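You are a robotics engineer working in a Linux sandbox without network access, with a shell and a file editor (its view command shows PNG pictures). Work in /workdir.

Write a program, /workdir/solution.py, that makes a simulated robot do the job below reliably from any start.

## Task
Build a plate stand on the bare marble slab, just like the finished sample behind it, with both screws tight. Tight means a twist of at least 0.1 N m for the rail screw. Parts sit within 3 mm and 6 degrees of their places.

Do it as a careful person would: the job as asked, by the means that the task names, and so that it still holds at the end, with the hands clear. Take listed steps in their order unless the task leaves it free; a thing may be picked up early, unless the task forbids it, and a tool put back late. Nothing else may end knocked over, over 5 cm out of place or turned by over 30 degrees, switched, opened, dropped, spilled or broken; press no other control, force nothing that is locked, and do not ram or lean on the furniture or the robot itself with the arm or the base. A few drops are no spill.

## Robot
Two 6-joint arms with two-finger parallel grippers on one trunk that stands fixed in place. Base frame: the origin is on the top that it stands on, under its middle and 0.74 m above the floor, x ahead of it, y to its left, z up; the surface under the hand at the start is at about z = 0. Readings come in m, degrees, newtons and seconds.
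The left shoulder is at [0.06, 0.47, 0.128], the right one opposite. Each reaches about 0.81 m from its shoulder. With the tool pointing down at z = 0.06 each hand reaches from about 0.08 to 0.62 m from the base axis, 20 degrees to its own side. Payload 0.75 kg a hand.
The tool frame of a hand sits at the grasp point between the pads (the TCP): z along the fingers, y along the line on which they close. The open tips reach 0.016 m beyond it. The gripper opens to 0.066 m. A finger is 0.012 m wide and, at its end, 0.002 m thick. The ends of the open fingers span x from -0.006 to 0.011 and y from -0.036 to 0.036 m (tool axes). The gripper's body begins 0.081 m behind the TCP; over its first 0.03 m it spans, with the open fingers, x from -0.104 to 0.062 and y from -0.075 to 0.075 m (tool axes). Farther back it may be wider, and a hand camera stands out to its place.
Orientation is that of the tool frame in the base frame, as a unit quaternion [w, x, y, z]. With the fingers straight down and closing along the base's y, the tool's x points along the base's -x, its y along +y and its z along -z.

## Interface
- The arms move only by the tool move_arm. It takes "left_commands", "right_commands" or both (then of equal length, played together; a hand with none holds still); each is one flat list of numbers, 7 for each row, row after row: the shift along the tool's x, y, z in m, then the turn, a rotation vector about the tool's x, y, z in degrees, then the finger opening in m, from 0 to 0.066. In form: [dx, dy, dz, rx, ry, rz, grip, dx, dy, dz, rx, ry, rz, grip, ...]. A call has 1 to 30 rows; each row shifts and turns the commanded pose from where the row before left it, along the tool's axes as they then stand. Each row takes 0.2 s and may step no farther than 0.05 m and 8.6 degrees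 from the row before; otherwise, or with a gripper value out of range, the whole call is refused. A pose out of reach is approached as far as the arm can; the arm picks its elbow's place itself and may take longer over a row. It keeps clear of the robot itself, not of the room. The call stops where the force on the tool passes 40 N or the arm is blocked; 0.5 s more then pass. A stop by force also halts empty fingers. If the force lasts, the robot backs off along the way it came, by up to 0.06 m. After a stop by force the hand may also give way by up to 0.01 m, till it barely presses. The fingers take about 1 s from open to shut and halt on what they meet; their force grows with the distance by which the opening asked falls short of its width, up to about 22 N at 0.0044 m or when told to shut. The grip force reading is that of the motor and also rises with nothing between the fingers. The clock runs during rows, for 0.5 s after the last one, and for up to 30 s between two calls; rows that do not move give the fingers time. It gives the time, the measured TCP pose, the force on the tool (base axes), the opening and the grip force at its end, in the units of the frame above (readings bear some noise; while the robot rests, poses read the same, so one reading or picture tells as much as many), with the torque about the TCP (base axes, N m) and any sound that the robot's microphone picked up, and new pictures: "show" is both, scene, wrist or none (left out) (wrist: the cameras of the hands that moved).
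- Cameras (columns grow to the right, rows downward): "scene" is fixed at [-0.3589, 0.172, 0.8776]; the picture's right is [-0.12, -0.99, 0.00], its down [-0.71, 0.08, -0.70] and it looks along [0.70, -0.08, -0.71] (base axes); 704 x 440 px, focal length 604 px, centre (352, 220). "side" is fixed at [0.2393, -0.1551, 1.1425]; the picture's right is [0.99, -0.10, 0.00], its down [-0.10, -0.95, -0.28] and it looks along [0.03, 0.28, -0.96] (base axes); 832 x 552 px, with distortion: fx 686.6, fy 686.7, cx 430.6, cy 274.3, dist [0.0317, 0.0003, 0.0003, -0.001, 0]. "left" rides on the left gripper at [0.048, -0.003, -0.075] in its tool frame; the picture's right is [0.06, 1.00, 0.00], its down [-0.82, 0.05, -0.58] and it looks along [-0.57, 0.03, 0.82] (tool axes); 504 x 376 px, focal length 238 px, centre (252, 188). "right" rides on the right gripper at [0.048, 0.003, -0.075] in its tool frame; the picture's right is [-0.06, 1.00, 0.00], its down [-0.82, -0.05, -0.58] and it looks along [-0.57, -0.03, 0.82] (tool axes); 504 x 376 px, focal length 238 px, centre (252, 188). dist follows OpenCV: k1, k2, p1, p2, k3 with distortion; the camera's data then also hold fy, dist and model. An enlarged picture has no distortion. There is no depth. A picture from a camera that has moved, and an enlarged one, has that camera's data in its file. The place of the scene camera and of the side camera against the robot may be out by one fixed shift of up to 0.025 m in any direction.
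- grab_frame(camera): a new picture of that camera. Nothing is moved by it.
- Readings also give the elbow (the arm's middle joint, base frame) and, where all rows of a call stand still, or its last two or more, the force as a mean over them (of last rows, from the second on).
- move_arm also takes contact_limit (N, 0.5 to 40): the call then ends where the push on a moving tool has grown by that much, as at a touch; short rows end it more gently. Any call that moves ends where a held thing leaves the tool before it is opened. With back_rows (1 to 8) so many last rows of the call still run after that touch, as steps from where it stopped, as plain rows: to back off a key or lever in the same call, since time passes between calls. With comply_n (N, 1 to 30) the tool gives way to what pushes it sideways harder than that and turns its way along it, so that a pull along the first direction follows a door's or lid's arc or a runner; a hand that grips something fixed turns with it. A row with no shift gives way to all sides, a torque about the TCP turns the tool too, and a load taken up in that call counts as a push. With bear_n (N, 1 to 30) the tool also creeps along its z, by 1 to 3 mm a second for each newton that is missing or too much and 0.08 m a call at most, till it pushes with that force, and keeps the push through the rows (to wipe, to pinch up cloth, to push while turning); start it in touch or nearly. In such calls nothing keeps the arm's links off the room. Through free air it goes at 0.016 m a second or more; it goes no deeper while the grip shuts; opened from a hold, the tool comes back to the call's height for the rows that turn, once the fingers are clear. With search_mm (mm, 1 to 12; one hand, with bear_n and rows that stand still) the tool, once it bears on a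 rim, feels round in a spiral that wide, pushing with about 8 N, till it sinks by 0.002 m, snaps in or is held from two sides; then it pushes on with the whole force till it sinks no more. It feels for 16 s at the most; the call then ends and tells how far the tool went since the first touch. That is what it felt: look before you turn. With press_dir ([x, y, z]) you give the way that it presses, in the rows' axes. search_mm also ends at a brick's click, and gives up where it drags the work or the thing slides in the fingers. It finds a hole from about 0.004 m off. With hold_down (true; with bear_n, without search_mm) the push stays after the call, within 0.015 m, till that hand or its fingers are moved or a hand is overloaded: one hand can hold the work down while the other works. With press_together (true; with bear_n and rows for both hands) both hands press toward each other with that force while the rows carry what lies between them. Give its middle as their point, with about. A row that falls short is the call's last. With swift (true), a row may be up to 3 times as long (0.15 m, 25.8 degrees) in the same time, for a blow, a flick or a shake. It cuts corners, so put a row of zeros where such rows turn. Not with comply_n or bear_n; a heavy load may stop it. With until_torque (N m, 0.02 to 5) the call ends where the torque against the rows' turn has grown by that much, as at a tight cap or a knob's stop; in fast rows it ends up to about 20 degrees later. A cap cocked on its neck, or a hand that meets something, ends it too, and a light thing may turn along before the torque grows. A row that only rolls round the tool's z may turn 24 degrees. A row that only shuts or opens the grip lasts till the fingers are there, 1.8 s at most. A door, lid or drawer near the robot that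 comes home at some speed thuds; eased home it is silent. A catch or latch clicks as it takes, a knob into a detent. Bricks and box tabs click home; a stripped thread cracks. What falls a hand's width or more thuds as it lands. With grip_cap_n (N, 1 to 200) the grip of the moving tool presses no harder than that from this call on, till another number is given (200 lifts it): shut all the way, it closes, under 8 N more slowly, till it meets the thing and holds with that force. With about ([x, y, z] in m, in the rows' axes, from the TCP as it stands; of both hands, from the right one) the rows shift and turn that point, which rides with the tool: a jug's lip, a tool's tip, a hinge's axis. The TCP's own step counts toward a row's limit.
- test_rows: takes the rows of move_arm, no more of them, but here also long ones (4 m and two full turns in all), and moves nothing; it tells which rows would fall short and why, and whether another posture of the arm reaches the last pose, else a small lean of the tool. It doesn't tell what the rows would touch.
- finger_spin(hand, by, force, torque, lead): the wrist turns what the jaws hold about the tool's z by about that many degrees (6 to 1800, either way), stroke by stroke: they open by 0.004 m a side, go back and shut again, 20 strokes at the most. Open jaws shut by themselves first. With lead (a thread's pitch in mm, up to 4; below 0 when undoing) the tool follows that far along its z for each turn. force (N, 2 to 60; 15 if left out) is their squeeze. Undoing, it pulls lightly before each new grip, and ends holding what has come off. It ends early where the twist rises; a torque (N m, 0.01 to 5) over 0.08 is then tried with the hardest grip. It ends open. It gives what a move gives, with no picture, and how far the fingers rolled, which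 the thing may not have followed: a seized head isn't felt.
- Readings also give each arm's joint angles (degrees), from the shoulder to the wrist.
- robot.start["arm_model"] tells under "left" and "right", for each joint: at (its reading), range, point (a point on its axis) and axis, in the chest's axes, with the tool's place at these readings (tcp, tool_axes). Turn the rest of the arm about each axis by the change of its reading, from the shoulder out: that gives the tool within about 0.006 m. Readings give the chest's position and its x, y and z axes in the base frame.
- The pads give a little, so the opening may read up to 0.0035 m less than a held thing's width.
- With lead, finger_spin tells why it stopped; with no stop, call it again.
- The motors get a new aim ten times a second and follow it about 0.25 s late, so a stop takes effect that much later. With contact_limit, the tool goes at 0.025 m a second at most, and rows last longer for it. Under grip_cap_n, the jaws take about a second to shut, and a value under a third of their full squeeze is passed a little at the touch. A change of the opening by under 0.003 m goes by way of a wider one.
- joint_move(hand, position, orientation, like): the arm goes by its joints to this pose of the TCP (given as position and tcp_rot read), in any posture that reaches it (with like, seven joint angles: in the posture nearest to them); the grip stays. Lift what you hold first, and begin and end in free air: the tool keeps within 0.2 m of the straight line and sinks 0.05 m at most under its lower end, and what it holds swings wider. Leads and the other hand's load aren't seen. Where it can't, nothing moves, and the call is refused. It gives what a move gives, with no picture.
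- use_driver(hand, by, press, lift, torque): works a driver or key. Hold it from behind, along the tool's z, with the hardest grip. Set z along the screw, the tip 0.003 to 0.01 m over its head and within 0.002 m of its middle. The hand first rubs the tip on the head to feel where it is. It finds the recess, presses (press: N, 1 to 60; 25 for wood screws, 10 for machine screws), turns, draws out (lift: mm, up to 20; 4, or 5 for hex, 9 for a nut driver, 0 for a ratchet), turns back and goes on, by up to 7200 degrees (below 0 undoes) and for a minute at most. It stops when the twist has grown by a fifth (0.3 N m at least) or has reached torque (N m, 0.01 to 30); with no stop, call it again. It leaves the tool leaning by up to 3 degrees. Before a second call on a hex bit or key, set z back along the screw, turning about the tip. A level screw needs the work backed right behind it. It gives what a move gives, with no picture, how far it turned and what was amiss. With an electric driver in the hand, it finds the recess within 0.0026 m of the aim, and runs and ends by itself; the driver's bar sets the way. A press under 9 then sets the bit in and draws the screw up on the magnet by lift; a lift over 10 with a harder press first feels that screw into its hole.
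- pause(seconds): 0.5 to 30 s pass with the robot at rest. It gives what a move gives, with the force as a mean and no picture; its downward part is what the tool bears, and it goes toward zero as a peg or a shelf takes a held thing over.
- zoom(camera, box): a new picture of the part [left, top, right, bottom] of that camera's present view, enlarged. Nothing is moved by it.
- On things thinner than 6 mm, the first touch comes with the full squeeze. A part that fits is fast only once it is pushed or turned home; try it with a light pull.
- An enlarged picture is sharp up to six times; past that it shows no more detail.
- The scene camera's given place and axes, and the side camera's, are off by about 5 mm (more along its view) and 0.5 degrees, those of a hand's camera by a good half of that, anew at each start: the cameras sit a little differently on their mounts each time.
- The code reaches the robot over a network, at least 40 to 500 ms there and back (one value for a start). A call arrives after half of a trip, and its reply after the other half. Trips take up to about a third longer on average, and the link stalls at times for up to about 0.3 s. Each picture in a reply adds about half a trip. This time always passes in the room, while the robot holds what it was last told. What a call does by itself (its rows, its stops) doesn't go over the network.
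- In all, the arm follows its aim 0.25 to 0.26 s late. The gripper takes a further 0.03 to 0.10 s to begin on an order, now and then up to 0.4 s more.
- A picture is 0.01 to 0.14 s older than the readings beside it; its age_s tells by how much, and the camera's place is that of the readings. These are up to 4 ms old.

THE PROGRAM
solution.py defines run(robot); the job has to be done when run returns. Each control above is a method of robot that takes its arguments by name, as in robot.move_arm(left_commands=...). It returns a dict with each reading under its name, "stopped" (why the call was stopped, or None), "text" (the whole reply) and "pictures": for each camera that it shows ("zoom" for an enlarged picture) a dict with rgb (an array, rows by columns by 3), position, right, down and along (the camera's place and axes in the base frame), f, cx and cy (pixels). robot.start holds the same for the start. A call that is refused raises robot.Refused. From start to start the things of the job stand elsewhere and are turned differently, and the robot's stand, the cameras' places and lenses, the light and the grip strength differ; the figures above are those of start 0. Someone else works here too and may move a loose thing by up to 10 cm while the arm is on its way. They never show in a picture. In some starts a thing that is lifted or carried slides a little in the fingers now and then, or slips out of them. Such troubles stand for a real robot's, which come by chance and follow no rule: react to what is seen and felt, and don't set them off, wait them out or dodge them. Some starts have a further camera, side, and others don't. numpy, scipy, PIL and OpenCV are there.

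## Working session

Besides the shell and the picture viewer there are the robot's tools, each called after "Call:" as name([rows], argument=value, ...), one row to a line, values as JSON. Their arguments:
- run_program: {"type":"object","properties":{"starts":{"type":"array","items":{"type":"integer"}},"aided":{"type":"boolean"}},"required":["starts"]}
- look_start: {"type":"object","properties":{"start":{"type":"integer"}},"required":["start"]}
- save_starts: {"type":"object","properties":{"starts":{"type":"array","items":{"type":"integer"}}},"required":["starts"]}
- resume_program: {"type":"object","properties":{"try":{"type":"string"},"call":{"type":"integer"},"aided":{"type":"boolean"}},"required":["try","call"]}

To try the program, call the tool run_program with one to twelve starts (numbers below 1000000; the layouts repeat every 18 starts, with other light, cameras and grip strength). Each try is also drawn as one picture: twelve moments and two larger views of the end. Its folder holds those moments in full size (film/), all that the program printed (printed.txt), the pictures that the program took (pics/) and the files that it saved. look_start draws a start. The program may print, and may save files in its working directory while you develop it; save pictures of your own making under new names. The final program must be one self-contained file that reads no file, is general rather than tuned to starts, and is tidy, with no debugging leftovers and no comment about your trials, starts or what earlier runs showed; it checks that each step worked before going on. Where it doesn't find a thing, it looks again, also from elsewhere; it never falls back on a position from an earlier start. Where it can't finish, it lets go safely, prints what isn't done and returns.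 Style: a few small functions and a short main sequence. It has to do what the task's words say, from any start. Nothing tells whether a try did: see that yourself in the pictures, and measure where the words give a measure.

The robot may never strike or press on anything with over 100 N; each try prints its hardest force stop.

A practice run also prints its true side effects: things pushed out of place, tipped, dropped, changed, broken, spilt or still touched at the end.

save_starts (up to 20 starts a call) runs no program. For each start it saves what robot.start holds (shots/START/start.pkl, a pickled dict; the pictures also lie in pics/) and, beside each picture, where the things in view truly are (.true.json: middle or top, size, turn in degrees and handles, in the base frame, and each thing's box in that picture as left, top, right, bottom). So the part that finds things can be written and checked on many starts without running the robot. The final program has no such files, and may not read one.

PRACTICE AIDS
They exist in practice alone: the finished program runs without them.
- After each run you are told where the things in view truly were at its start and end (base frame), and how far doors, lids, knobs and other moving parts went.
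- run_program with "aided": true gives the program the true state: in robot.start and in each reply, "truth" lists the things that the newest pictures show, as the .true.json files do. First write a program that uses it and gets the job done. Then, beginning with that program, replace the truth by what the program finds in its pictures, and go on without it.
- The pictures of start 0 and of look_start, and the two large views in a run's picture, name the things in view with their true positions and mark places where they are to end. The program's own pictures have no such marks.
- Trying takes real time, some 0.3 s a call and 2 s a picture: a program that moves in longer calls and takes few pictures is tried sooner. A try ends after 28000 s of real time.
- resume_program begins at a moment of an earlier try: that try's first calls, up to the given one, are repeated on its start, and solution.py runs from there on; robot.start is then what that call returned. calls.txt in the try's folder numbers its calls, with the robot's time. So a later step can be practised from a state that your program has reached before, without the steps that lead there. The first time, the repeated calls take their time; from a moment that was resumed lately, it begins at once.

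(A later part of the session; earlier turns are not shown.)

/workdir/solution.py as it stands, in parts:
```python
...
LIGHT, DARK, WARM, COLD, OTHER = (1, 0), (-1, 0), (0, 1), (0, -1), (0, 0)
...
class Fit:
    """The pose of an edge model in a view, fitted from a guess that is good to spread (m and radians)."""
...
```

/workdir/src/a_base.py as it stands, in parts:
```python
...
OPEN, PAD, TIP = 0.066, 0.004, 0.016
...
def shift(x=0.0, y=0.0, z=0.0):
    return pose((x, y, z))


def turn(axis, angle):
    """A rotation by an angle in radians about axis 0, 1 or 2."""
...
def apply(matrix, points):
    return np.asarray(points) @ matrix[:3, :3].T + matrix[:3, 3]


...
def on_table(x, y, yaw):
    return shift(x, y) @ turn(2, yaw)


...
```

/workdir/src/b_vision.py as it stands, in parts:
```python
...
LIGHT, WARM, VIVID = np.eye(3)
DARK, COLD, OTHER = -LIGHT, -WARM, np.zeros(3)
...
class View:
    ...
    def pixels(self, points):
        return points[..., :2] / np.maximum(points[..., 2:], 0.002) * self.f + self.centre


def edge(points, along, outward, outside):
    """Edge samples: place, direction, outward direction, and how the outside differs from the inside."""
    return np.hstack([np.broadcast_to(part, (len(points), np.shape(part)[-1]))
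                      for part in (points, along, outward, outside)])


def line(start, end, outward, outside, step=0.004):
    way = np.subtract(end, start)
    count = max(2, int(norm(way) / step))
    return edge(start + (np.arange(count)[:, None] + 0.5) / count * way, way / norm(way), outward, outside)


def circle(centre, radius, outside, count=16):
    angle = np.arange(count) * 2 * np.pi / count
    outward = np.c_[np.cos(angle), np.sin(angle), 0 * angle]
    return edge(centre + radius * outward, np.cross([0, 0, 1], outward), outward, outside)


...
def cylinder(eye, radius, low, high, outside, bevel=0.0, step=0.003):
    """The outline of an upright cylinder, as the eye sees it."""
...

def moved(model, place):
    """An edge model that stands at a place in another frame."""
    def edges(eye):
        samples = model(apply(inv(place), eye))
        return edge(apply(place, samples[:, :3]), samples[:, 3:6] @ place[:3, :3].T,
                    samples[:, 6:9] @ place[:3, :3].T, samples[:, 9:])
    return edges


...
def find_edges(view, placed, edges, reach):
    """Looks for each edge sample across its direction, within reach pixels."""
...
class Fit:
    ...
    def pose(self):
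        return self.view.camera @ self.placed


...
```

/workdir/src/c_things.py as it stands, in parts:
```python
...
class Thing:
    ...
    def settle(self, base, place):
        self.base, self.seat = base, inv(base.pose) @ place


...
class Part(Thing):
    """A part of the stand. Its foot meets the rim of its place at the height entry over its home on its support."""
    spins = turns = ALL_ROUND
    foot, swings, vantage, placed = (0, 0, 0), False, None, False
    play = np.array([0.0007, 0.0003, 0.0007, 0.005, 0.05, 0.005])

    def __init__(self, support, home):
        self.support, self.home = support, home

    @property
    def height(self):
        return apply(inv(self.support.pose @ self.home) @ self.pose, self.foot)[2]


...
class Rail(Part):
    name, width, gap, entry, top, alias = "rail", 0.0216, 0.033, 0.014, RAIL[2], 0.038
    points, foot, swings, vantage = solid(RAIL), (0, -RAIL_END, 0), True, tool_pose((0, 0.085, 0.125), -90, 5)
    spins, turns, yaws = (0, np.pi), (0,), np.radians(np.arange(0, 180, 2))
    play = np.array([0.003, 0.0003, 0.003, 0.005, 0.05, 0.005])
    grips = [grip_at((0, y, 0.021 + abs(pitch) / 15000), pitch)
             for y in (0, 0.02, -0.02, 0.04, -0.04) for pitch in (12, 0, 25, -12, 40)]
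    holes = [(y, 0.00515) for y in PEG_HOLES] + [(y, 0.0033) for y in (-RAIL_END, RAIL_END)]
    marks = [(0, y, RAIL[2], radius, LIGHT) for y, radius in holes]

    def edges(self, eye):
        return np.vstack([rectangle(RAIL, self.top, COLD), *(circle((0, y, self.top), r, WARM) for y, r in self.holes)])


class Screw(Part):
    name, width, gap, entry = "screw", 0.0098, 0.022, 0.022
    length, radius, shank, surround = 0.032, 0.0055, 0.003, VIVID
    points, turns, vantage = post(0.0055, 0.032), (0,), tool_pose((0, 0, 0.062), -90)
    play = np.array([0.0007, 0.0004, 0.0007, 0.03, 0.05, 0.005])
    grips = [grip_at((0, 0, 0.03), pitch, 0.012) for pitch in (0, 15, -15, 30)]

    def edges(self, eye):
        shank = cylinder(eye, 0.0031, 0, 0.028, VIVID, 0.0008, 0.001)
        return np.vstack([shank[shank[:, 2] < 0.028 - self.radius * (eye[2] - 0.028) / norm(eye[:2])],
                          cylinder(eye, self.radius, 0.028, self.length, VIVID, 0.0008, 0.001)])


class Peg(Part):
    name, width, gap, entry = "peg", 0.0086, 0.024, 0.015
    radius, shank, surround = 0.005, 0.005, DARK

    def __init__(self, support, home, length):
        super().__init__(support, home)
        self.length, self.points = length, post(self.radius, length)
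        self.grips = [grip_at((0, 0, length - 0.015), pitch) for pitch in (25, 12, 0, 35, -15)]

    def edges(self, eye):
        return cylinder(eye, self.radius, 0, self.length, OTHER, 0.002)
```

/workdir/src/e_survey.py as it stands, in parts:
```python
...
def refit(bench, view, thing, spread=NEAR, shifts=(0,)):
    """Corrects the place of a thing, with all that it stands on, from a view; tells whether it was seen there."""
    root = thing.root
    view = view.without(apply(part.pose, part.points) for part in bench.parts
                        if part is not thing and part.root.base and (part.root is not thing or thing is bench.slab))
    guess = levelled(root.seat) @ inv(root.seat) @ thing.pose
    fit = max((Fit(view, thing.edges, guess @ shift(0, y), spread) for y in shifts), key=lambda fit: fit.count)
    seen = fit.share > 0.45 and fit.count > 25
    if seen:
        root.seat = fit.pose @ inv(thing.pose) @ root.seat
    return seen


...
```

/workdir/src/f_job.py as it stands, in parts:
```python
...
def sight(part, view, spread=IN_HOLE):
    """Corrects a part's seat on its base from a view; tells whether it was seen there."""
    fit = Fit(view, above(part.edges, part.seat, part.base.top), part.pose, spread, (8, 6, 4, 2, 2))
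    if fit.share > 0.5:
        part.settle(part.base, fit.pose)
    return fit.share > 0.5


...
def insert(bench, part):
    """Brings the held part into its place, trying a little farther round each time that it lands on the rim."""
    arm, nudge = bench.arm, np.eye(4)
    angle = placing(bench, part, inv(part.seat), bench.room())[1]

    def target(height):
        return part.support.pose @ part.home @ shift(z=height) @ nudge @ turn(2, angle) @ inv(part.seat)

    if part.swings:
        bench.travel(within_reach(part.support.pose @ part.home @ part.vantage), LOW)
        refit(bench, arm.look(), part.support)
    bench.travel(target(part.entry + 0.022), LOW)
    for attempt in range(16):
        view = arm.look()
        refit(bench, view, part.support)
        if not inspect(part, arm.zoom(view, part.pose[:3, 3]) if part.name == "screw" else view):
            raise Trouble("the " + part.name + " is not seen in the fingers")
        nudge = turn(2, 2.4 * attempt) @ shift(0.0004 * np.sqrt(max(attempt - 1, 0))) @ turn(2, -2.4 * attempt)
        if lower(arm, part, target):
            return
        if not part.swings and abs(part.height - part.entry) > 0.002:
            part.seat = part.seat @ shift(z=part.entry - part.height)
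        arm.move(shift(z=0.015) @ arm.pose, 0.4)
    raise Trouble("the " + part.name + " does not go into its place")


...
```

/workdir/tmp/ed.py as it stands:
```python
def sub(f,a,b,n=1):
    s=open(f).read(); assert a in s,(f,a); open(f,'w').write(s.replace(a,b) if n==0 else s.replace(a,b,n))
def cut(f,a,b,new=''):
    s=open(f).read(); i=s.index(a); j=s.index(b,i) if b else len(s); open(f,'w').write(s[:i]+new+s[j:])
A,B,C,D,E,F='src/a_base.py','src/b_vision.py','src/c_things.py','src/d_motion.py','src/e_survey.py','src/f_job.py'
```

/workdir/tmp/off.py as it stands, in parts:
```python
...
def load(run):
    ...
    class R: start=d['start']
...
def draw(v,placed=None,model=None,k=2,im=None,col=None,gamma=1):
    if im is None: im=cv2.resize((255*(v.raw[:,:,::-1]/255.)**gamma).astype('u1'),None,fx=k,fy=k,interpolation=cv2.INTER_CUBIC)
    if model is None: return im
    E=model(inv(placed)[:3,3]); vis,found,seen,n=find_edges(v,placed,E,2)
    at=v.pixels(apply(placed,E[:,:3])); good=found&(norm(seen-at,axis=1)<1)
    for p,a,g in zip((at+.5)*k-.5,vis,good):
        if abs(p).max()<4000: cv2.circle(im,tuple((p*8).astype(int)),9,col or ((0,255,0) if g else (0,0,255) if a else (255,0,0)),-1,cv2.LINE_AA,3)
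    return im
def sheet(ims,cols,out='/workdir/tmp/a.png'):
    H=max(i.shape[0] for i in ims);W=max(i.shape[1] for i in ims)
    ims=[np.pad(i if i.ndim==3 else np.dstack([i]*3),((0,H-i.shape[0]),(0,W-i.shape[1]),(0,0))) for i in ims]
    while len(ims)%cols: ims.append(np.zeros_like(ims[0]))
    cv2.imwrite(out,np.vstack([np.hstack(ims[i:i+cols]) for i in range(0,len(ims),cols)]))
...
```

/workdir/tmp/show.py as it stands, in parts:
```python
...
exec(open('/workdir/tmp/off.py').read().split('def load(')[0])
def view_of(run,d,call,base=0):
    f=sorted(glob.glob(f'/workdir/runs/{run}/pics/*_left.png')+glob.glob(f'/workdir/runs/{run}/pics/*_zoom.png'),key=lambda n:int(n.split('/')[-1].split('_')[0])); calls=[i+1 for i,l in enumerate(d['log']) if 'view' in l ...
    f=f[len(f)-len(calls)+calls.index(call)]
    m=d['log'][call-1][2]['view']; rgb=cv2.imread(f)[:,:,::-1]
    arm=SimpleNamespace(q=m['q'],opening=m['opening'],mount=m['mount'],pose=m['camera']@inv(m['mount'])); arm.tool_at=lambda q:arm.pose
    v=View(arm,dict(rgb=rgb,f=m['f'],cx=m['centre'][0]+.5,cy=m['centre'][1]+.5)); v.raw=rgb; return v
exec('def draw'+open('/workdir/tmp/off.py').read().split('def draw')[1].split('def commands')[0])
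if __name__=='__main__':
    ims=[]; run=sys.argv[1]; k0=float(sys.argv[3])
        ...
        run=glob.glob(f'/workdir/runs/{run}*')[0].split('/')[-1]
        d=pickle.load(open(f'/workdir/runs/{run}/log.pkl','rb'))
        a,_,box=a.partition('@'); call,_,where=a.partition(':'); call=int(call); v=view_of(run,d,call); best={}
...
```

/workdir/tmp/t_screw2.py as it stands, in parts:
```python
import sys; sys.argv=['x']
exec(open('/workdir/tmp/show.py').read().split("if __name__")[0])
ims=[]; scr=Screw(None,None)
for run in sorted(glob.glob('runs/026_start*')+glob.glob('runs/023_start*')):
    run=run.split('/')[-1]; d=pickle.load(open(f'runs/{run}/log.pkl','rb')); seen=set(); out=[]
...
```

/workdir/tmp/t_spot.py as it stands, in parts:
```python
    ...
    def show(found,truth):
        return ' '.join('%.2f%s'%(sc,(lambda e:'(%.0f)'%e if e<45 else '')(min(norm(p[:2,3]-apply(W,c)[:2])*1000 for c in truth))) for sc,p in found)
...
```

View /workdir/tmp/a.png

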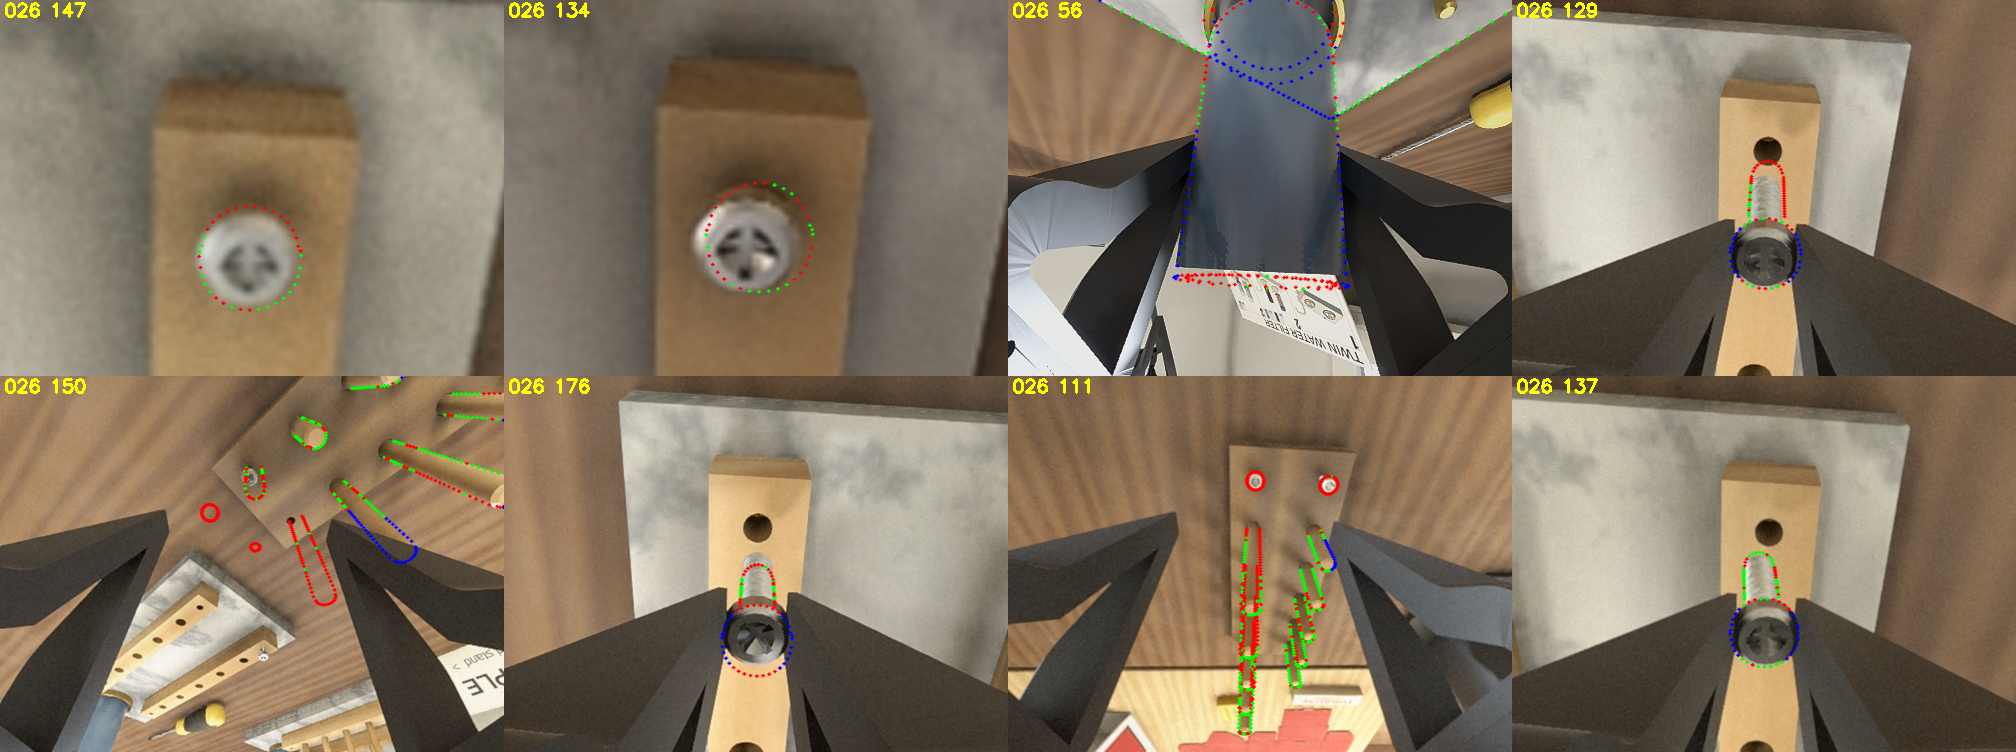

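```bash
cd /workdir; sed -i 's/^def view_of/def vec(M): e=to_vector(M); return np.r_[e[:3]*1000,np.degrees(e[3:])].round(2)\ndef view_of/' tmp/show.py; python3 tmp/t_screw2.py && echo ok
```

```text
023_start0 | H121 0.58>0.69 [ 3.4  0.1 41.8] | P131 0.65>0.70 [-0.9  0.1 -0.8] | P532 0.81>0.57 [-0.8  0.1 -1. ] | H546 0.83>0.40 [ 1.9  0.3 41.8] | P556 0.62>0.65 [-0.9  0.3 -0.6] | P844 0.86>0.59 [-1.   0.3 -0.7]
023_start13 | H191 0.71>0.57 [-0.5 -0.1 41.8] | H196 0.49>0.63 [-0.9 -0.  41.7] | H201 0.47>0.54 [ 0.2 -0.1 41.8] | P210 0.46>0.16 [ 1.  -0.1  0. ]
023_start2 | H142 0.77>0.47 [ 4.1 -0.8 42. ] | P152 0.38>0.65 [ 0.   0.  -0.1] | H169 0.75>0.69 [ 2.4  0.4 41.2] | P179 0.27>0.70 [-0.6 -0.2 -0.4] | H197 0.38>0.06 [10.5  0.3 41.4] | P205 0.30>0.11 [ 0.  -0.3 -0.1]
023_start4 | H123 0.69>0.64 [ 3.8 -0.7 42.5] | H129 0.65>0.67 [ 7.8 -1.  41.4] | P137 0.22>0.24 [ 0.6 -0.4  0.2]
023_start7
023_start9 | H136 0.60>0.59 [ 3.9  0.3 42.4] | P146 0.68>0.65 [ 0.2  0.1 -0.4] | P523 0.62>0.59 [ 0.2  0.2 -0.3] | H538 0.65>0.57 [ 3.6  0.2 42.4] | H543 0.80>0.59 [ 5.3 -0.2 42.5] | P553 0.51>0.51 [-0.3  0.1 -0.7] | P857 0.82>0.54 [-0.7  0.3  0. ]
026_start0
026_start13 | H150 0.58>0.44 [ 5.1 -0.2 41.6] | P160 0.59>0.54 [-1.1 -0.2 -1. ] | H175 0.63>0.74 [ 2.1  0.6 41.7] | H180 0.65>0.60 [ 2.   0.7 41.6] | P190 0.73>0.54 [-0.2  0.  -0.5]
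026_start2 | H137 0.66>0.52 [ 3.7 -1.6 42. ] | P147 0.41>0.62 [-0.6  0.4 -0.7] | H165 0.74>0.64 [ 3.3  0.1 42. ] | P173 0.35>0.57 [-0.3  0.6 -0. ] | H191 0.79>0.63 [ 3.1  0.1 42. ] | P201 0.41>0.62 [-0.8  0.4 -0.3]
026_start4 | H124 0.74>0.55 [ 3.1 -0.5 41.9] | P134 0.35>0.65 [-1.   0.2 -0.3] | H152 0.64>0.63 [ 4.4  0.2 41.7] | P162 0.35>0.62 [-0.5 -0.2 -0.7] | H180 0.21>0.12 [11.4 -0.1 41.5] | H187 0.16>0.11 [ 7.  -0.  41.9]
026_start7 | H129 0.34>0.46 [ 1.2 -0.3 41.9] | H135 0.45>0.52 [ 1.2 -0.2 41.9] | P145 0.68>0.51 [-0.2 -0.3 -0.7] | H176 0.33>0.56 [ 2.2 -0.1 42. ] | H182 0.32>0.54 [ 2.3 -0.1 41.9] | H188 0.37>0.54 [ 2.2 -0.1 42.1] | P198 0.65>0.49 [-0.3  0.1 -1. ]
026_start9 | H165 0.83>0.60 [ 3.9 -0.1 42.1] | P175 0.73>0.65 [-0.1  0.2 -0.6] | H190 0.44>0.53 [ 4.  -0.9 42.1] | P200 0.57>0.57 [-0.6  0.1 -0.7]
ok
```

View /workdir/tmp/a.png

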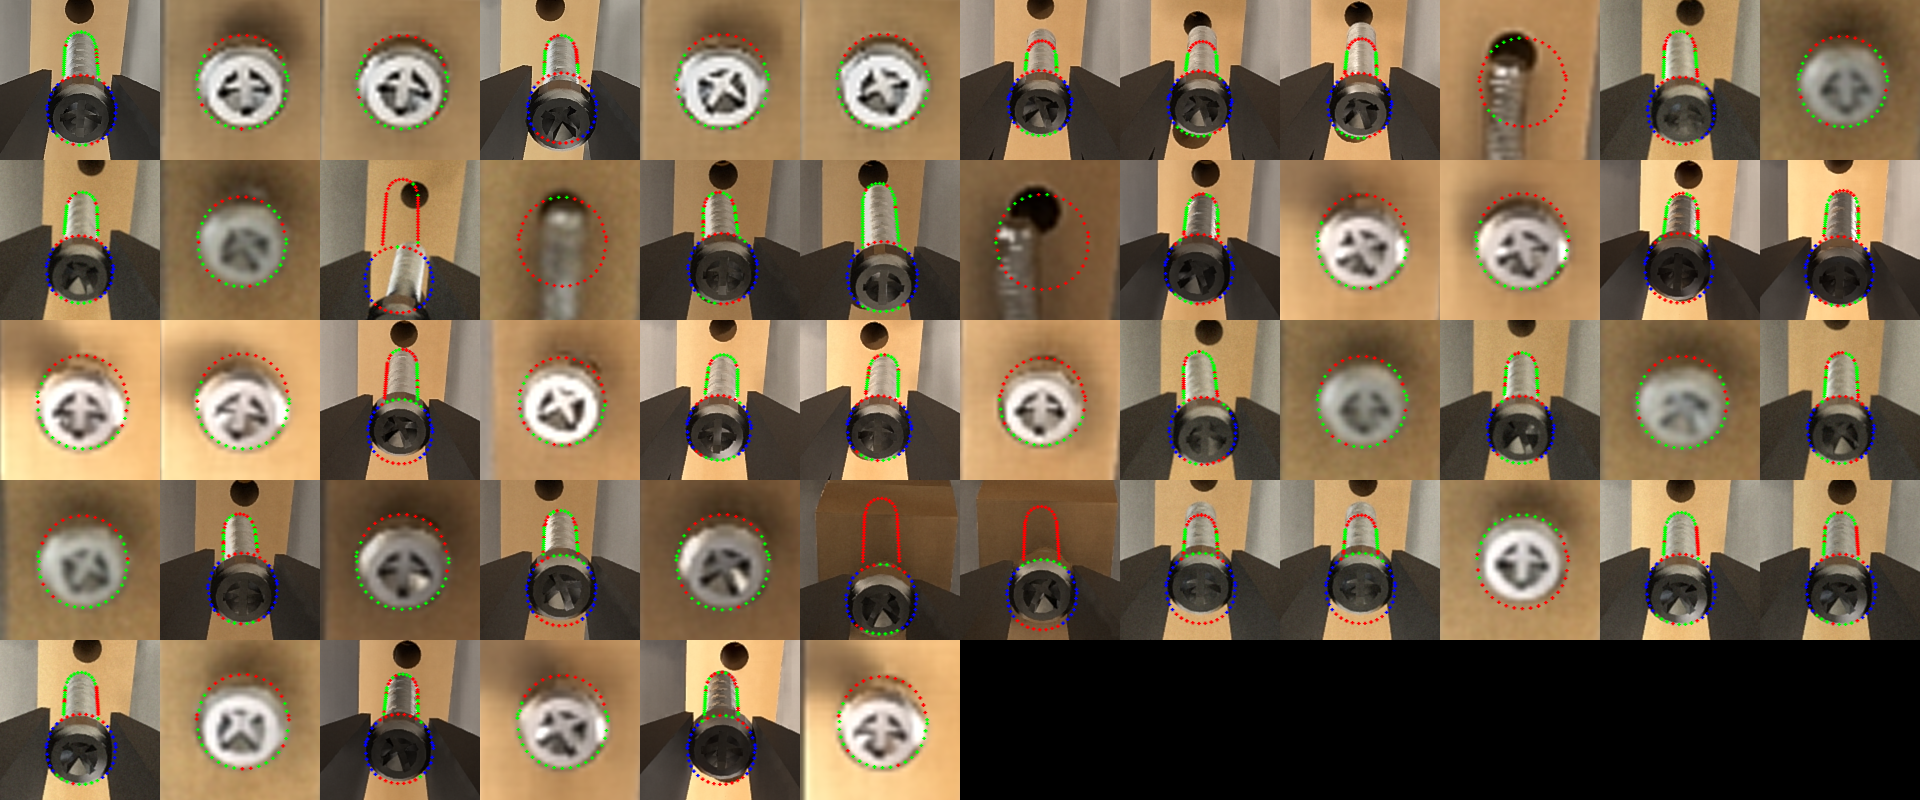

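```bash
cd /workdir; cat > tmp/t_screw3.py <<'E'
import sys; sys.argv=['x']
exec(open('/workdir/tmp/show.py').read().split("if __name__")[0])
V=[]
for run in sorted(glob.glob('runs/026_start*')+glob.glob('runs/023_start*')):
    run=run.split('/')[-1]; d=pickle.load(open(f'runs/{run}/log.pkl','rb'))
    for c in sorted({f['call'] for f in d['fits'] if f['where'].endswith('inspect') and d['log'][f['call']-1][0]=='zoom'}):
        if (run[-8:],c) not in (('3_start2',197),('6_start4',180),('6_start4',187)): V.append((run[2]+run[9:]+'/%d'%c,view_of(run,d,c)))
def model(pol,head):
    def edges(eye):
        shank=cylinder(eye,0.0031,0,0.028,pol,0.0008,0.001); E=shank[shank[:,2]<0.028-0.0055*(eye[2]-0.028)/norm(eye[:2])]
        H=cylinder(eye,0.0055,0.028,0.032,VIVID,0.0008,0.001)
        return np.vstack([E,H if head==2 else H[H[:,2]>0.0315]]) if head else E
    return edges
seat0=shift(PAD,0,0.042)@turn(1,np.pi); play=Screw.play; res={}
for name,pol,head in (('V2',VIVID,2),('V0',VIVID,0),('V1',VIVID,1),('WD0',WARM+DARK,0),('VWD0',VIVID+WARM+DARK,0),('VW0',VIVID+WARM,0),('VWd0',VIVID+WARM+DARK/2,0),('VWd1',VIVID+WARM+DARK/2,1)):
    m=model(pol,head); xs=[]; tips=[]; sh=[]; ims=[]
    for n,v in V:
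        fit,s=max(((Fit(v,moved(m,s),v.arm.pose,play),s) for s in [shift(PAD)@turn(1,a)@shift(-PAD)@seat0 for a in (0,.07,-.07,.15,-.15)]),key=lambda p:p[0].count)
        P=fit.placed@s; E=m(inv(P)[:3,3]); E=E[E[:,2]<0.0005]; vis,fo,seen,nn=find_edges(v,P,E,2); tips.append((fo&(norm(seen-v.pixels(apply(P,E[:,:3])),axis=1)<1.5)).mean()); sh.append(fit.share)
        xs.append(1000*(inv(v.arm.pose)@fit.pose@s)[0,3])
        uv=v.pixels(apply(P,(0,0,.012))); im=draw(v,fit.placed,moved(m,s),k=1.5); x,y=(uv*1.5).astype(int); ims.append(im[y-80:y+80,x-60:x+60])
    print(name,'tip %.2f bad %d share min %.2f'%(np.mean(tips),(np.array(tips)<.4).sum(),min(sh)),np.round(xs).astype(int)); res[name]=ims
sheet(res['VWd0'],15)
E
python3 tmp/t_screw3.py
```

```text
V2 tip 0.51 bad 6 share min 0.40 [ 3  2 -1 -1  0  4  2  4  8  4  4  5  5  2  2  4  3  3  3  4  1  1  2  2  2  4  4]
V0 tip 0.51 bad 8 share min 0.51 [ 3  2 -1 -1  4  4  2  4  8  4  3  5  2  2  2  4  3  3  3  4  1  1  2  0  2  4  4]
V1 tip 0.57 bad 6 share min 0.41 [ 3  2 -1  0  0  4  2  4  8  4  3  5  5  2  2  4  3  3  3  7  4  4  2  2  2  5  4]
WD0 tip 0.70 bad 2 share min 0.33 [ 3  2  2  3 -2  4  2  4  4  4  4  6  5  2  2  4  3  3  3  4  4  4  2  2  2  4  4]
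VWD0 tip 0.60 bad 5 share min 0.37 [ 3  2 -1 -1 -1  4  2  4  4  4  4  6 11  2  2  4  3  3  3  4  4  2  2  2  2  4  4]
VW0 tip 0.69 bad 1 share min 0.59 [3 2 2 3 4 4 2 4 8 4 3 5 5 2 2 4 3 3 3 4 4 4 2 2 2 4 4]
VWd0 tip 0.66 bad 3 share min 0.50 [3 2 2 1 1 4 2 4 8 4 3 5 5 2 2 4 3 3 3 4 2 4 2 2 2 4 4]
VWd1 tip 0.64 bad 3 share min 0.39 [3 2 2 0 0 4 2 4 8 4 4 5 5 2 2 2 3 3 3 4 4 4 2 2 2 4 4]
```

```bash
cd /workdir; python3 - <<'E'
exec(open('tmp/ed.py').read())
cut(C,'        shank = cylinder(eye, 0.0031','\n\nclass Peg','''        shank = cylinder(eye, 0.0031, 0, 0.028, VIVID + WARM, 0.0008, 0.001)
        shank = shank[shank[:, 2] < 0.028 - self.radius * (eye[2] - 0.028) / norm(eye[:2])]
        head = cylinder(eye, self.radius, 0.028, self.length, VIVID, 0.0008, 0.001)
        return shank if isinstance(self.base, Arm) else np.vstack([shank, head])
''')
sub(C,'''    play = np.array([0.003, 0.0003, 0.003, 0.005, 0.05, 0.005])
    grips''','    grips')
sub(C,'''    foot, swings, vantage, placed = (0, 0, 0), False, None, False
    play = np.array([0.0007, 0.0003, 0.0007, 0.005, 0.05, 0.005])''','''    foot, swings, slender, vantage, placed = (0, 0, 0), False, False, None, False
    play = np.array([0.003, 0.0003, 0.003, 0.005, 0.05, 0.005])''')
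sub(C,'    play = np.array([0.0007, 0.0004, 0.0007, 0.03, 0.05, 0.005])','    slender, play = True, np.array([0.0007, 0.0004, 0.0007, 0.03, 0.05, 0.005])')
sub(C,'''0.005, 0.005, DARK
''','''0.005, 0.005, DARK
    slender, play = True, np.array([0.0007, 0.0003, 0.0007, 0.005, 0.05, 0.005])
''')
sub(F,'if not part.swings and abs(','if part.slender and abs(')
sub(F,'''    if fit.share > 0.5:
        part.settle(part.base, fit.pose)
    return fit.share > 0.5''','''    if fit.share > 0.38:
        part.settle(part.base, fit.pose)
    return fit.share > 0.38''')
sub(E,'''for y in shifts), key=lambda fit: fit.count)
    seen = fit.share > 0.45 and''','''for y in shifts), key=lambda f: f.count * f.share)
    seen = fit.share > (0.35 if thing is bench.block else 0.45) and''')
E
cat > tmp/drv2.py <<'E'
import sys; sys.argv=['x']
exec(open('/workdir/tmp/show.py').read().split("if __name__")[0])
run='026_start13'; d=pickle.load(open(f'runs/{run}/log.pkl','rb'))
calls=[i+1 for i,l in enumerate(d['log']) if 'view' in l[2]][-24:]
ims=[]
for c in calls[:4]+calls[4:8]+calls[12:20]:
    v=view_of(run,d,c); im=draw(v,k=1,gamma=.85); cv2.putText(im,str(c),(4,16),0,.6,(0,255,255),2); ims.append(im)
sheet(ims,4)
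E
python3 tmp/drv2.py
```

```text
(no output)
```

View /workdir/tmp/a.png

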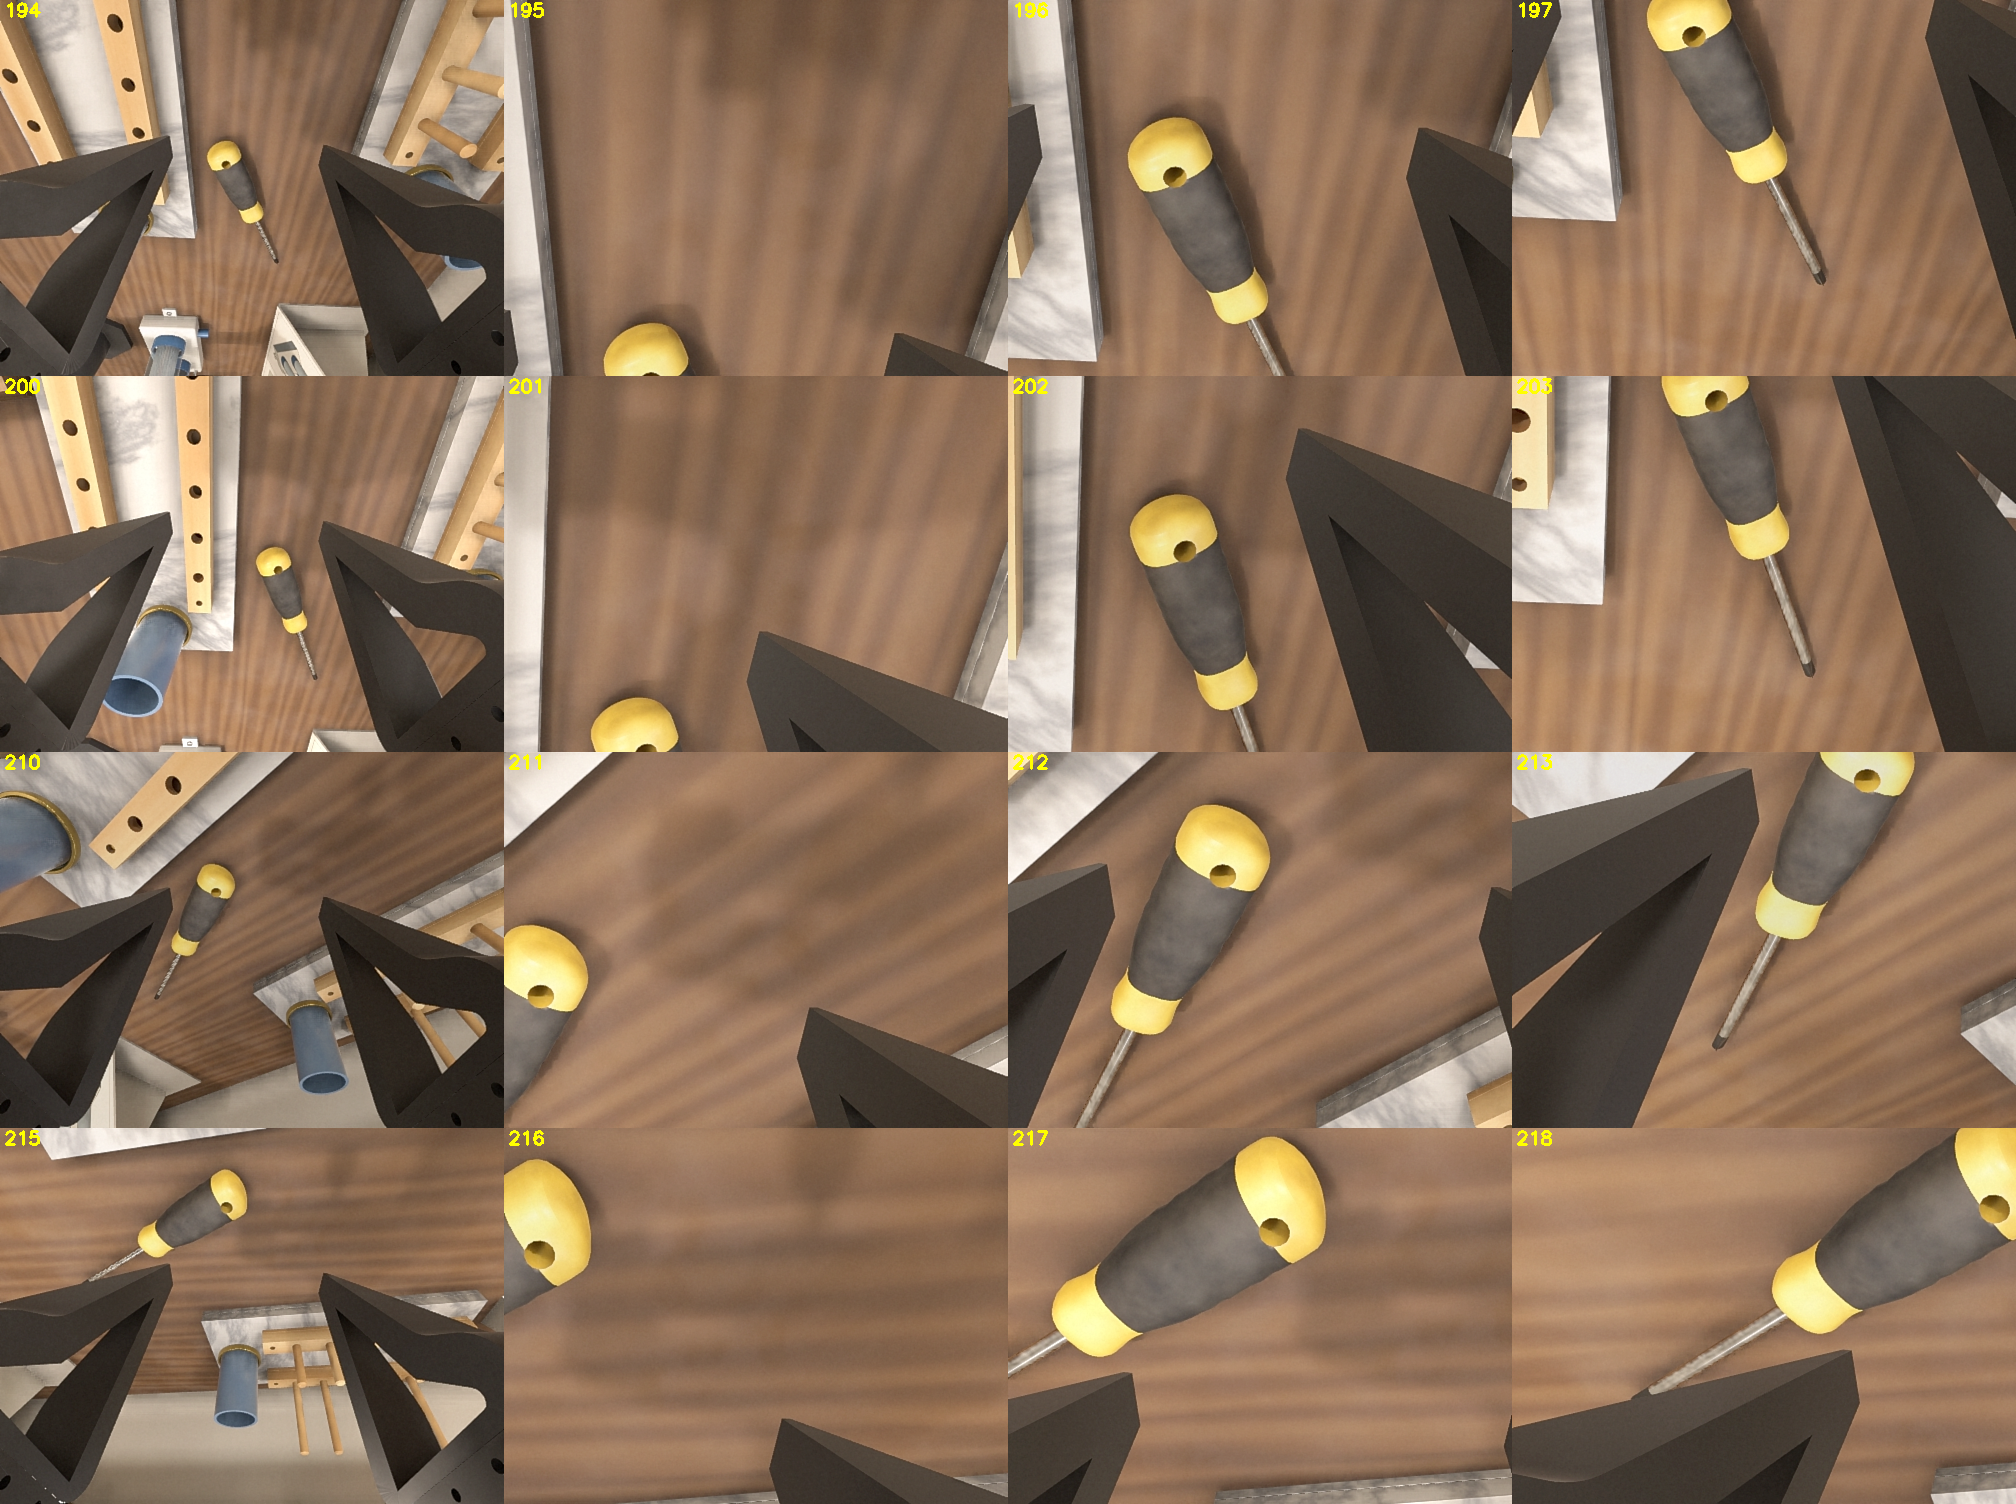

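```bash
cd /workdir; cat > tmp/drv3.py <<'E'
import sys; sys.argv=['x']
exec(open('/workdir/tmp/show.py').read().split("if __name__")[0])
run='026_start13'; d=pickle.load(open(f'runs/{run}/log.pkl','rb'))
def ray(c,uv):
    m=d['log'][c-1][2]['view']; C=m['camera']; r=C[:3,:3]@np.r_[(np.array(uv)-m['centre'])/m['f'],1]; return C[:3,3],r/norm(r)
def tri(obs):
    A=0;b=0
    for c,uv in obs:
        o,r=ray(c,uv); M=np.eye(3)-np.outer(r,r); A=A+M; b=b+M@o
    p=np.linalg.solve(A,b); return p,[round(1000*norm(np.cross(p-ray(c,uv)[0],ray(c,uv)[1])),1) for c,uv in obs]
tip,e=tri([(197,(1822-1512,286)),(203,(1812-1512,678-376)),(213,(1716-1512,1050-752))]); print(tip,e)
hole,e=tri([(196,(1175-1008,176)),(202,(1185-1008,551-376)),(212,(1223-1008,876-752)),(217,(1274-1008,1232-1128))]); print(hole,e, norm((hole-tip)[:2]))
a=(hole-tip)*[1,1,0]; a/=norm(a); n=np.array([-a[1],a[0],0]); ims=[]
for c in (196,197,202,203,212,213,217):
    v=view_of(run,d,c); s,t=np.meshgrid(np.arange(-.01,.22,.00015),np.arange(-.022,.022,.00015))
    W=tip*[1,1,0]+s[...,None]*a+t[...,None]*n+[0,0,tip[2]]; uv=v.pixels(apply(inv(v.camera),W))
    im=cv2.remap(v.raw[:,:,::-1].copy(),np.float32(uv[...,0]),np.float32(uv[...,1]),cv2.INTER_CUBIC)
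    for k in range(0,220,10): x=int((k/1000+.01)/.00015); cv2.line(im,(x,0),(x,12),(0,255,0),1); cv2.putText(im,str(k),(x-10,26),0,.4,(0,255,0),1)
    for k in range(-20,21,5): y=int((k/1000+.022)/.00015); cv2.line(im,(0,y),(im.shape[1],y),(255,255,0),1) if k in(-15,15) else 0
    ims.append(im)
sheet([ims[i] for i in (0,3,4,5,6)],1)
E
python3 tmp/drv3.py
```

```text
[ 0.44 -0.21  0.01] [np.float64(0.1), np.float64(0.3), np.float64(0.4)]
[ 0.36 -0.04  0.03] [np.float64(0.2), np.float64(0.4), np.float64(0.0), np.float64(0.1)] 0.18815290938666943
```

View /workdir/tmp/a.png

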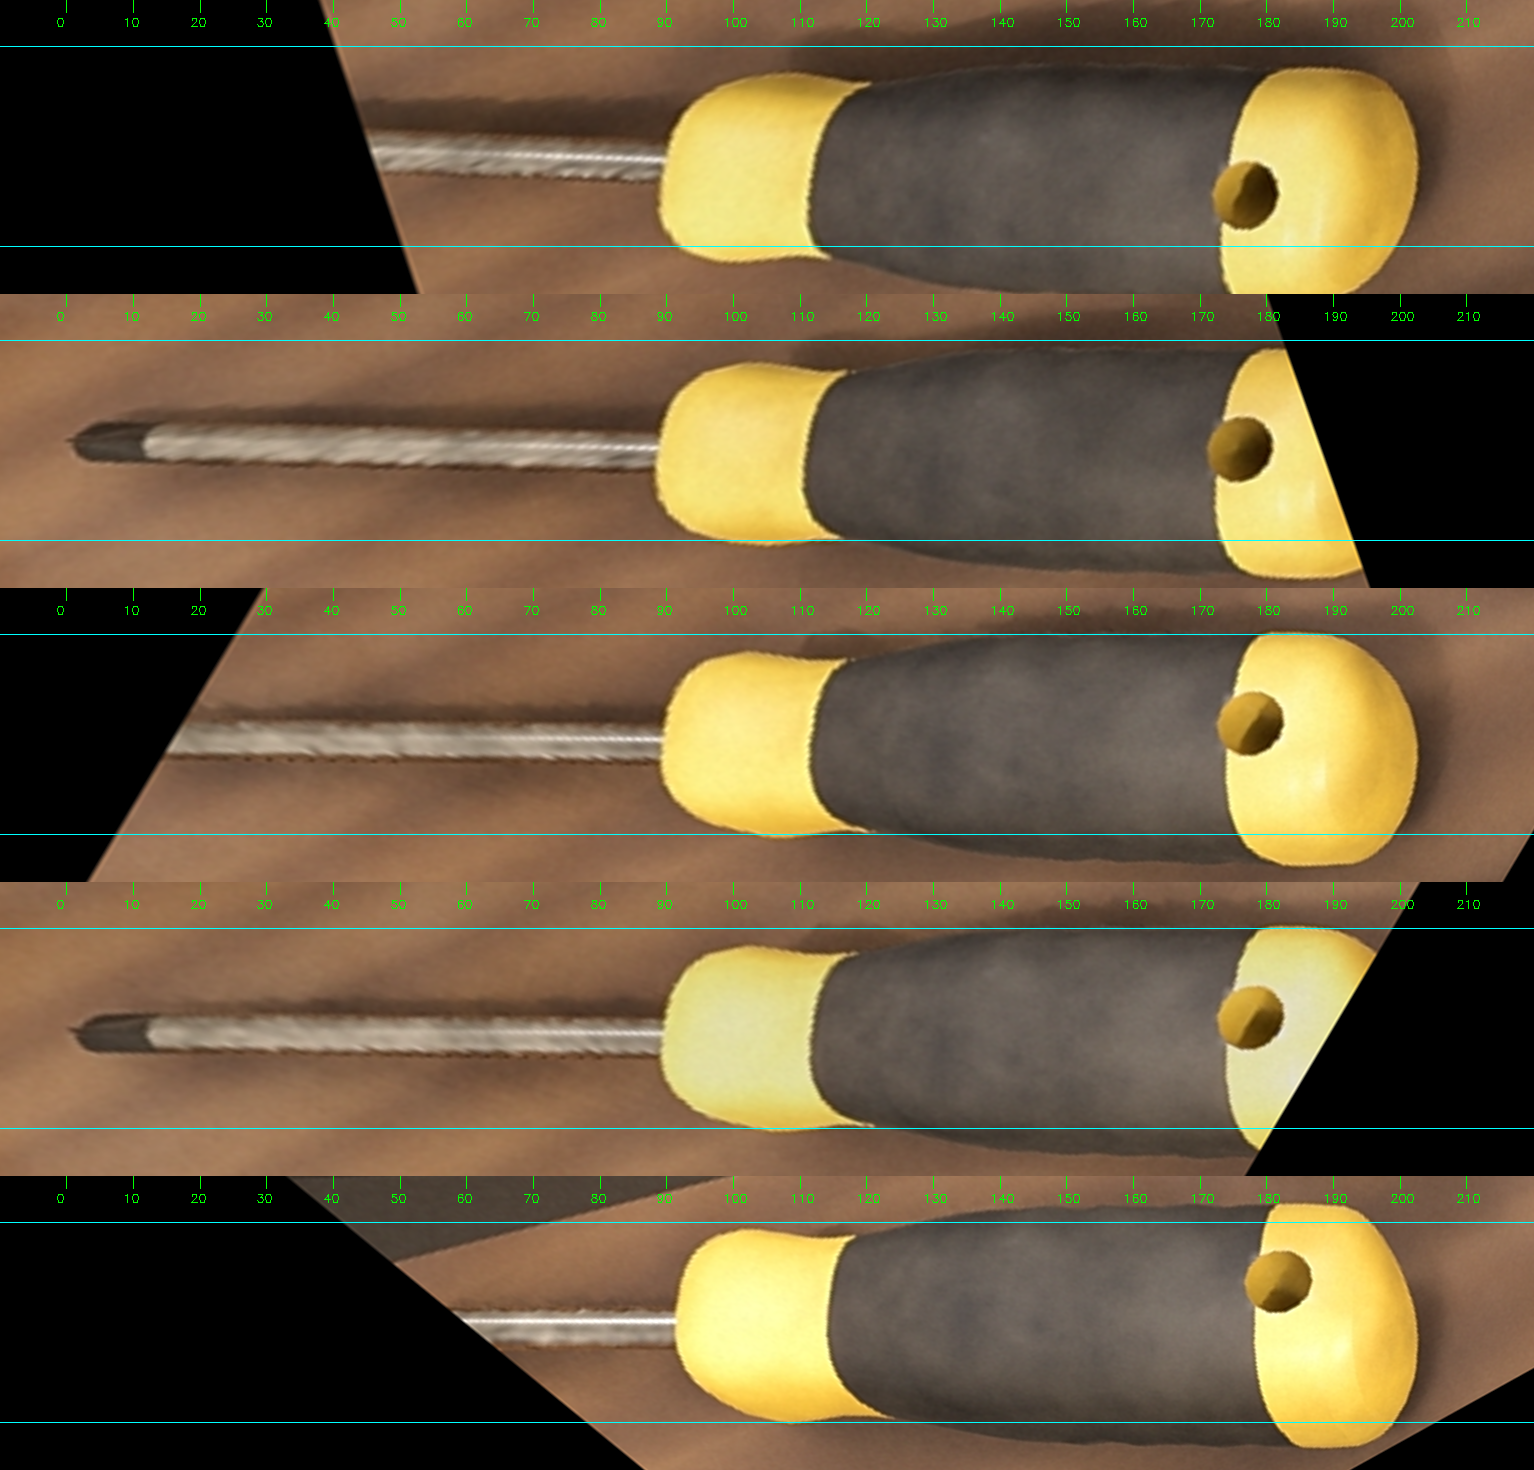

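```bash
cd /workdir; python3 - <<'E'
exec(open('tmp/ed.py').read())
sub(B,'def moved(model, place):','''def lathed(eye, profile, low, high, outside, step=0.002):
    """The outline, between two heights, of an upright body with a profile (heights, radii), as the eye sees it."""
    z = np.repeat(np.arange(low + step / 2, high, step), 2)
    radius, above_it, below_it = (np.interp(z + offset, *profile) for offset in (0, step / 2, -step / 2))
    slope = (above_it - below_it) / step
    cosine = (radius + slope * (eye[2] - z)) / norm(eye[:2])
    angle = np.arctan2(eye[1], eye[0]) + np.arccos(np.clip(cosine, -1, 1)) * (-1) ** np.arange(len(z))
    points = np.c_[radius * np.cos(angle), radius * np.sin(angle), z]
    outward = np.c_[np.cos(angle), np.sin(angle), -slope]
    along = np.cross(outward, eye - points)
    return edge(points, along / norm(along, axis=1, keepdims=True), outward, outside)[abs(cosine) < 1]


def unhidden(edges, eye, profile):
    """The samples that a lathed body doesn't hide itself."""
    rays = edges[:, None, :3] + np.linspace(0.01, 0.8, 60)[:, None] * (eye - edges[:, None, :3])
    depth = np.interp(rays[..., 2], *profile, left=0, right=0) - norm(rays[..., :2], axis=2)
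    return edges[depth.max(1) < 0.0002]


def moved(model, place):''')
E
cat > tmp/drv4.py <<'E'
import sys; sys.argv=['x']
exec(open('/workdir/tmp/show.py').read().split("if __name__")[0])
np.set_printoptions(precision=2)
run='026_start13'; d=pickle.load(open(f'runs/{run}/log.pkl','rb'))
V=[view_of(run,d,c) for c in (196,197,202,203,207,208,212,213,217,218,222,223) if 'view' in d['log'][c-1][2]]
Z=np.array([0,.004,.0995,.1,.102,.107,.113,.122,.135,.15,.165,.186,.195,.2,.2035,.205]); R=np.array([1,2.8,2.8,7,10,12.5,12.5,12,14,15.2,15.4,15.5,15,12.5,8,0])/1000
def build(x):
    P=on_table(x[0],x[1],x[3])@shift(z=x[2])@turn(1,np.pi/2-x[4])
    z=Z.copy(); r=R.copy(); r[1:3]=x[5]; r[3:15]=x[6:18]; z[2:7]+=x[18]; z[12:]+=x[19]; return P,(z,r),x[20],x[21],x[22]
def local(x,eye):
    P,pr,a,b,t=build(x)
    E=[lathed(eye,pr,0,.012,LIGHT,.001),lathed(eye,pr,.014,.098,VIVID),lathed(eye,pr,.1,.121,DARK+COLD,.001),lathed(eye,pr,.124,.184,VIVID),lathed(eye,pr,.187,.205+x[19],DARK+COLD,.0007)]
    for z,sg in ((a,1),(b,-1),(t,-1)):
        c=circle((0,0,z),np.interp(z,*pr),DARK+COLD if z>.1 else DARK,32); c=c[((eye-c[:,:3])*c[:,6:9]).sum(1)>0.02]; c[:,6:9]=(0,0,sg); E.append(c)
    return unhidden(np.vstack(E),eye,pr)
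x=np.r_[0.44,-.21,.01,0,0.03,.0028,R[3:15],0,0,.122,.186,.012]
exec(open('tmp/drv3.py').read().split("run='026_start13'; d=pickle.load(open(f'runs/{run}/log.pkl','rb'))")[1].split('a=(hole')[0])
x[:3]=tip; x[3]=np.arctan2(*(hole-tip)[1::-1]); x[4]=(0.0155-tip[2])/.188
for reach in (8,6,4,3,2,2):
    rows=[]
    for v in V:
        P=inv(v.camera)@build(x)[0]; E=local(x,inv(P)[:3,3]); vis,fo,seen,n=find_edges(v,P,E,reach); rows.append((v,seen[fo],n[fo],E[fo]))
    x0=x.copy(); P0,pr0,*b0=build(x0)
    def err(x):
        P,pr,*b=build(x); out=[]
        for v,seen,n,E in rows:
            p=E[:,:3].copy(); z=np.interp(p[:,2],pr0[0],pr[0]); ring=(E[:,6]==0)&(E[:,7]==0)
            for o,w in zip(b0,b): z=np.where(ring&(abs(p[:,2]-o)<1e-6),w,z)
            p[:,:2]*=(np.interp(z,*pr)/np.interp(p[:,2],*pr0))[:,None]; p[:,2]=z
            out.append(((v.pixels(apply(inv(v.camera)@P,p))-seen)*n).sum(1))
        return np.concatenate(out+[(x-x0)/.003])
    x=least_squares(err,x,loss='cauchy',f_scale=.7,x_scale=.001).x
    print(reach,np.median(abs(err(x))))
P,pr,*b=build(x); print(x[:3]*1000,np.degrees(x[3:5])); print(pr[0]*1000,pr[1]*1000,np.array(b)*1000,sep='\n')
sheet([draw(v,inv(v.camera)@P,lambda e:local(x,e),k=1.3) for v in (V[0],V[3],V[6],V[7],V[8],V[-1])],3)
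E
python3 tmp/drv4.py
```

```text
[ 0.44 -0.21  0.01] [np.float64(0.1), np.float64(0.3), np.float64(0.4)]
[ 0.36 -0.04  0.03] [np.float64(0.2), np.float64(0.4), np.float64(0.0), np.float64(0.1)] 0.18815290938666943
8 0.4973373688726367
6 0.4781220685427871
4 0.4455525386934326
3 0.4309390420002105
2 0.3929054599978514
2 0.3754868574341878
[ 438.18 -211.24    5.07] [113.45   3.49]
[  0.     4.    99.11  99.61 101.61 106.61 112.61 122.   135.   150.   165.   186.   195.69 200.69 204.19 205.69]
[ 1.    2.47  2.47  7.1   9.87 13.09 13.55 12.19 14.08 16.17 16.27 16.48 16.56 14.8   9.81  0.  ]
[128.01 188.68  14.54]
```

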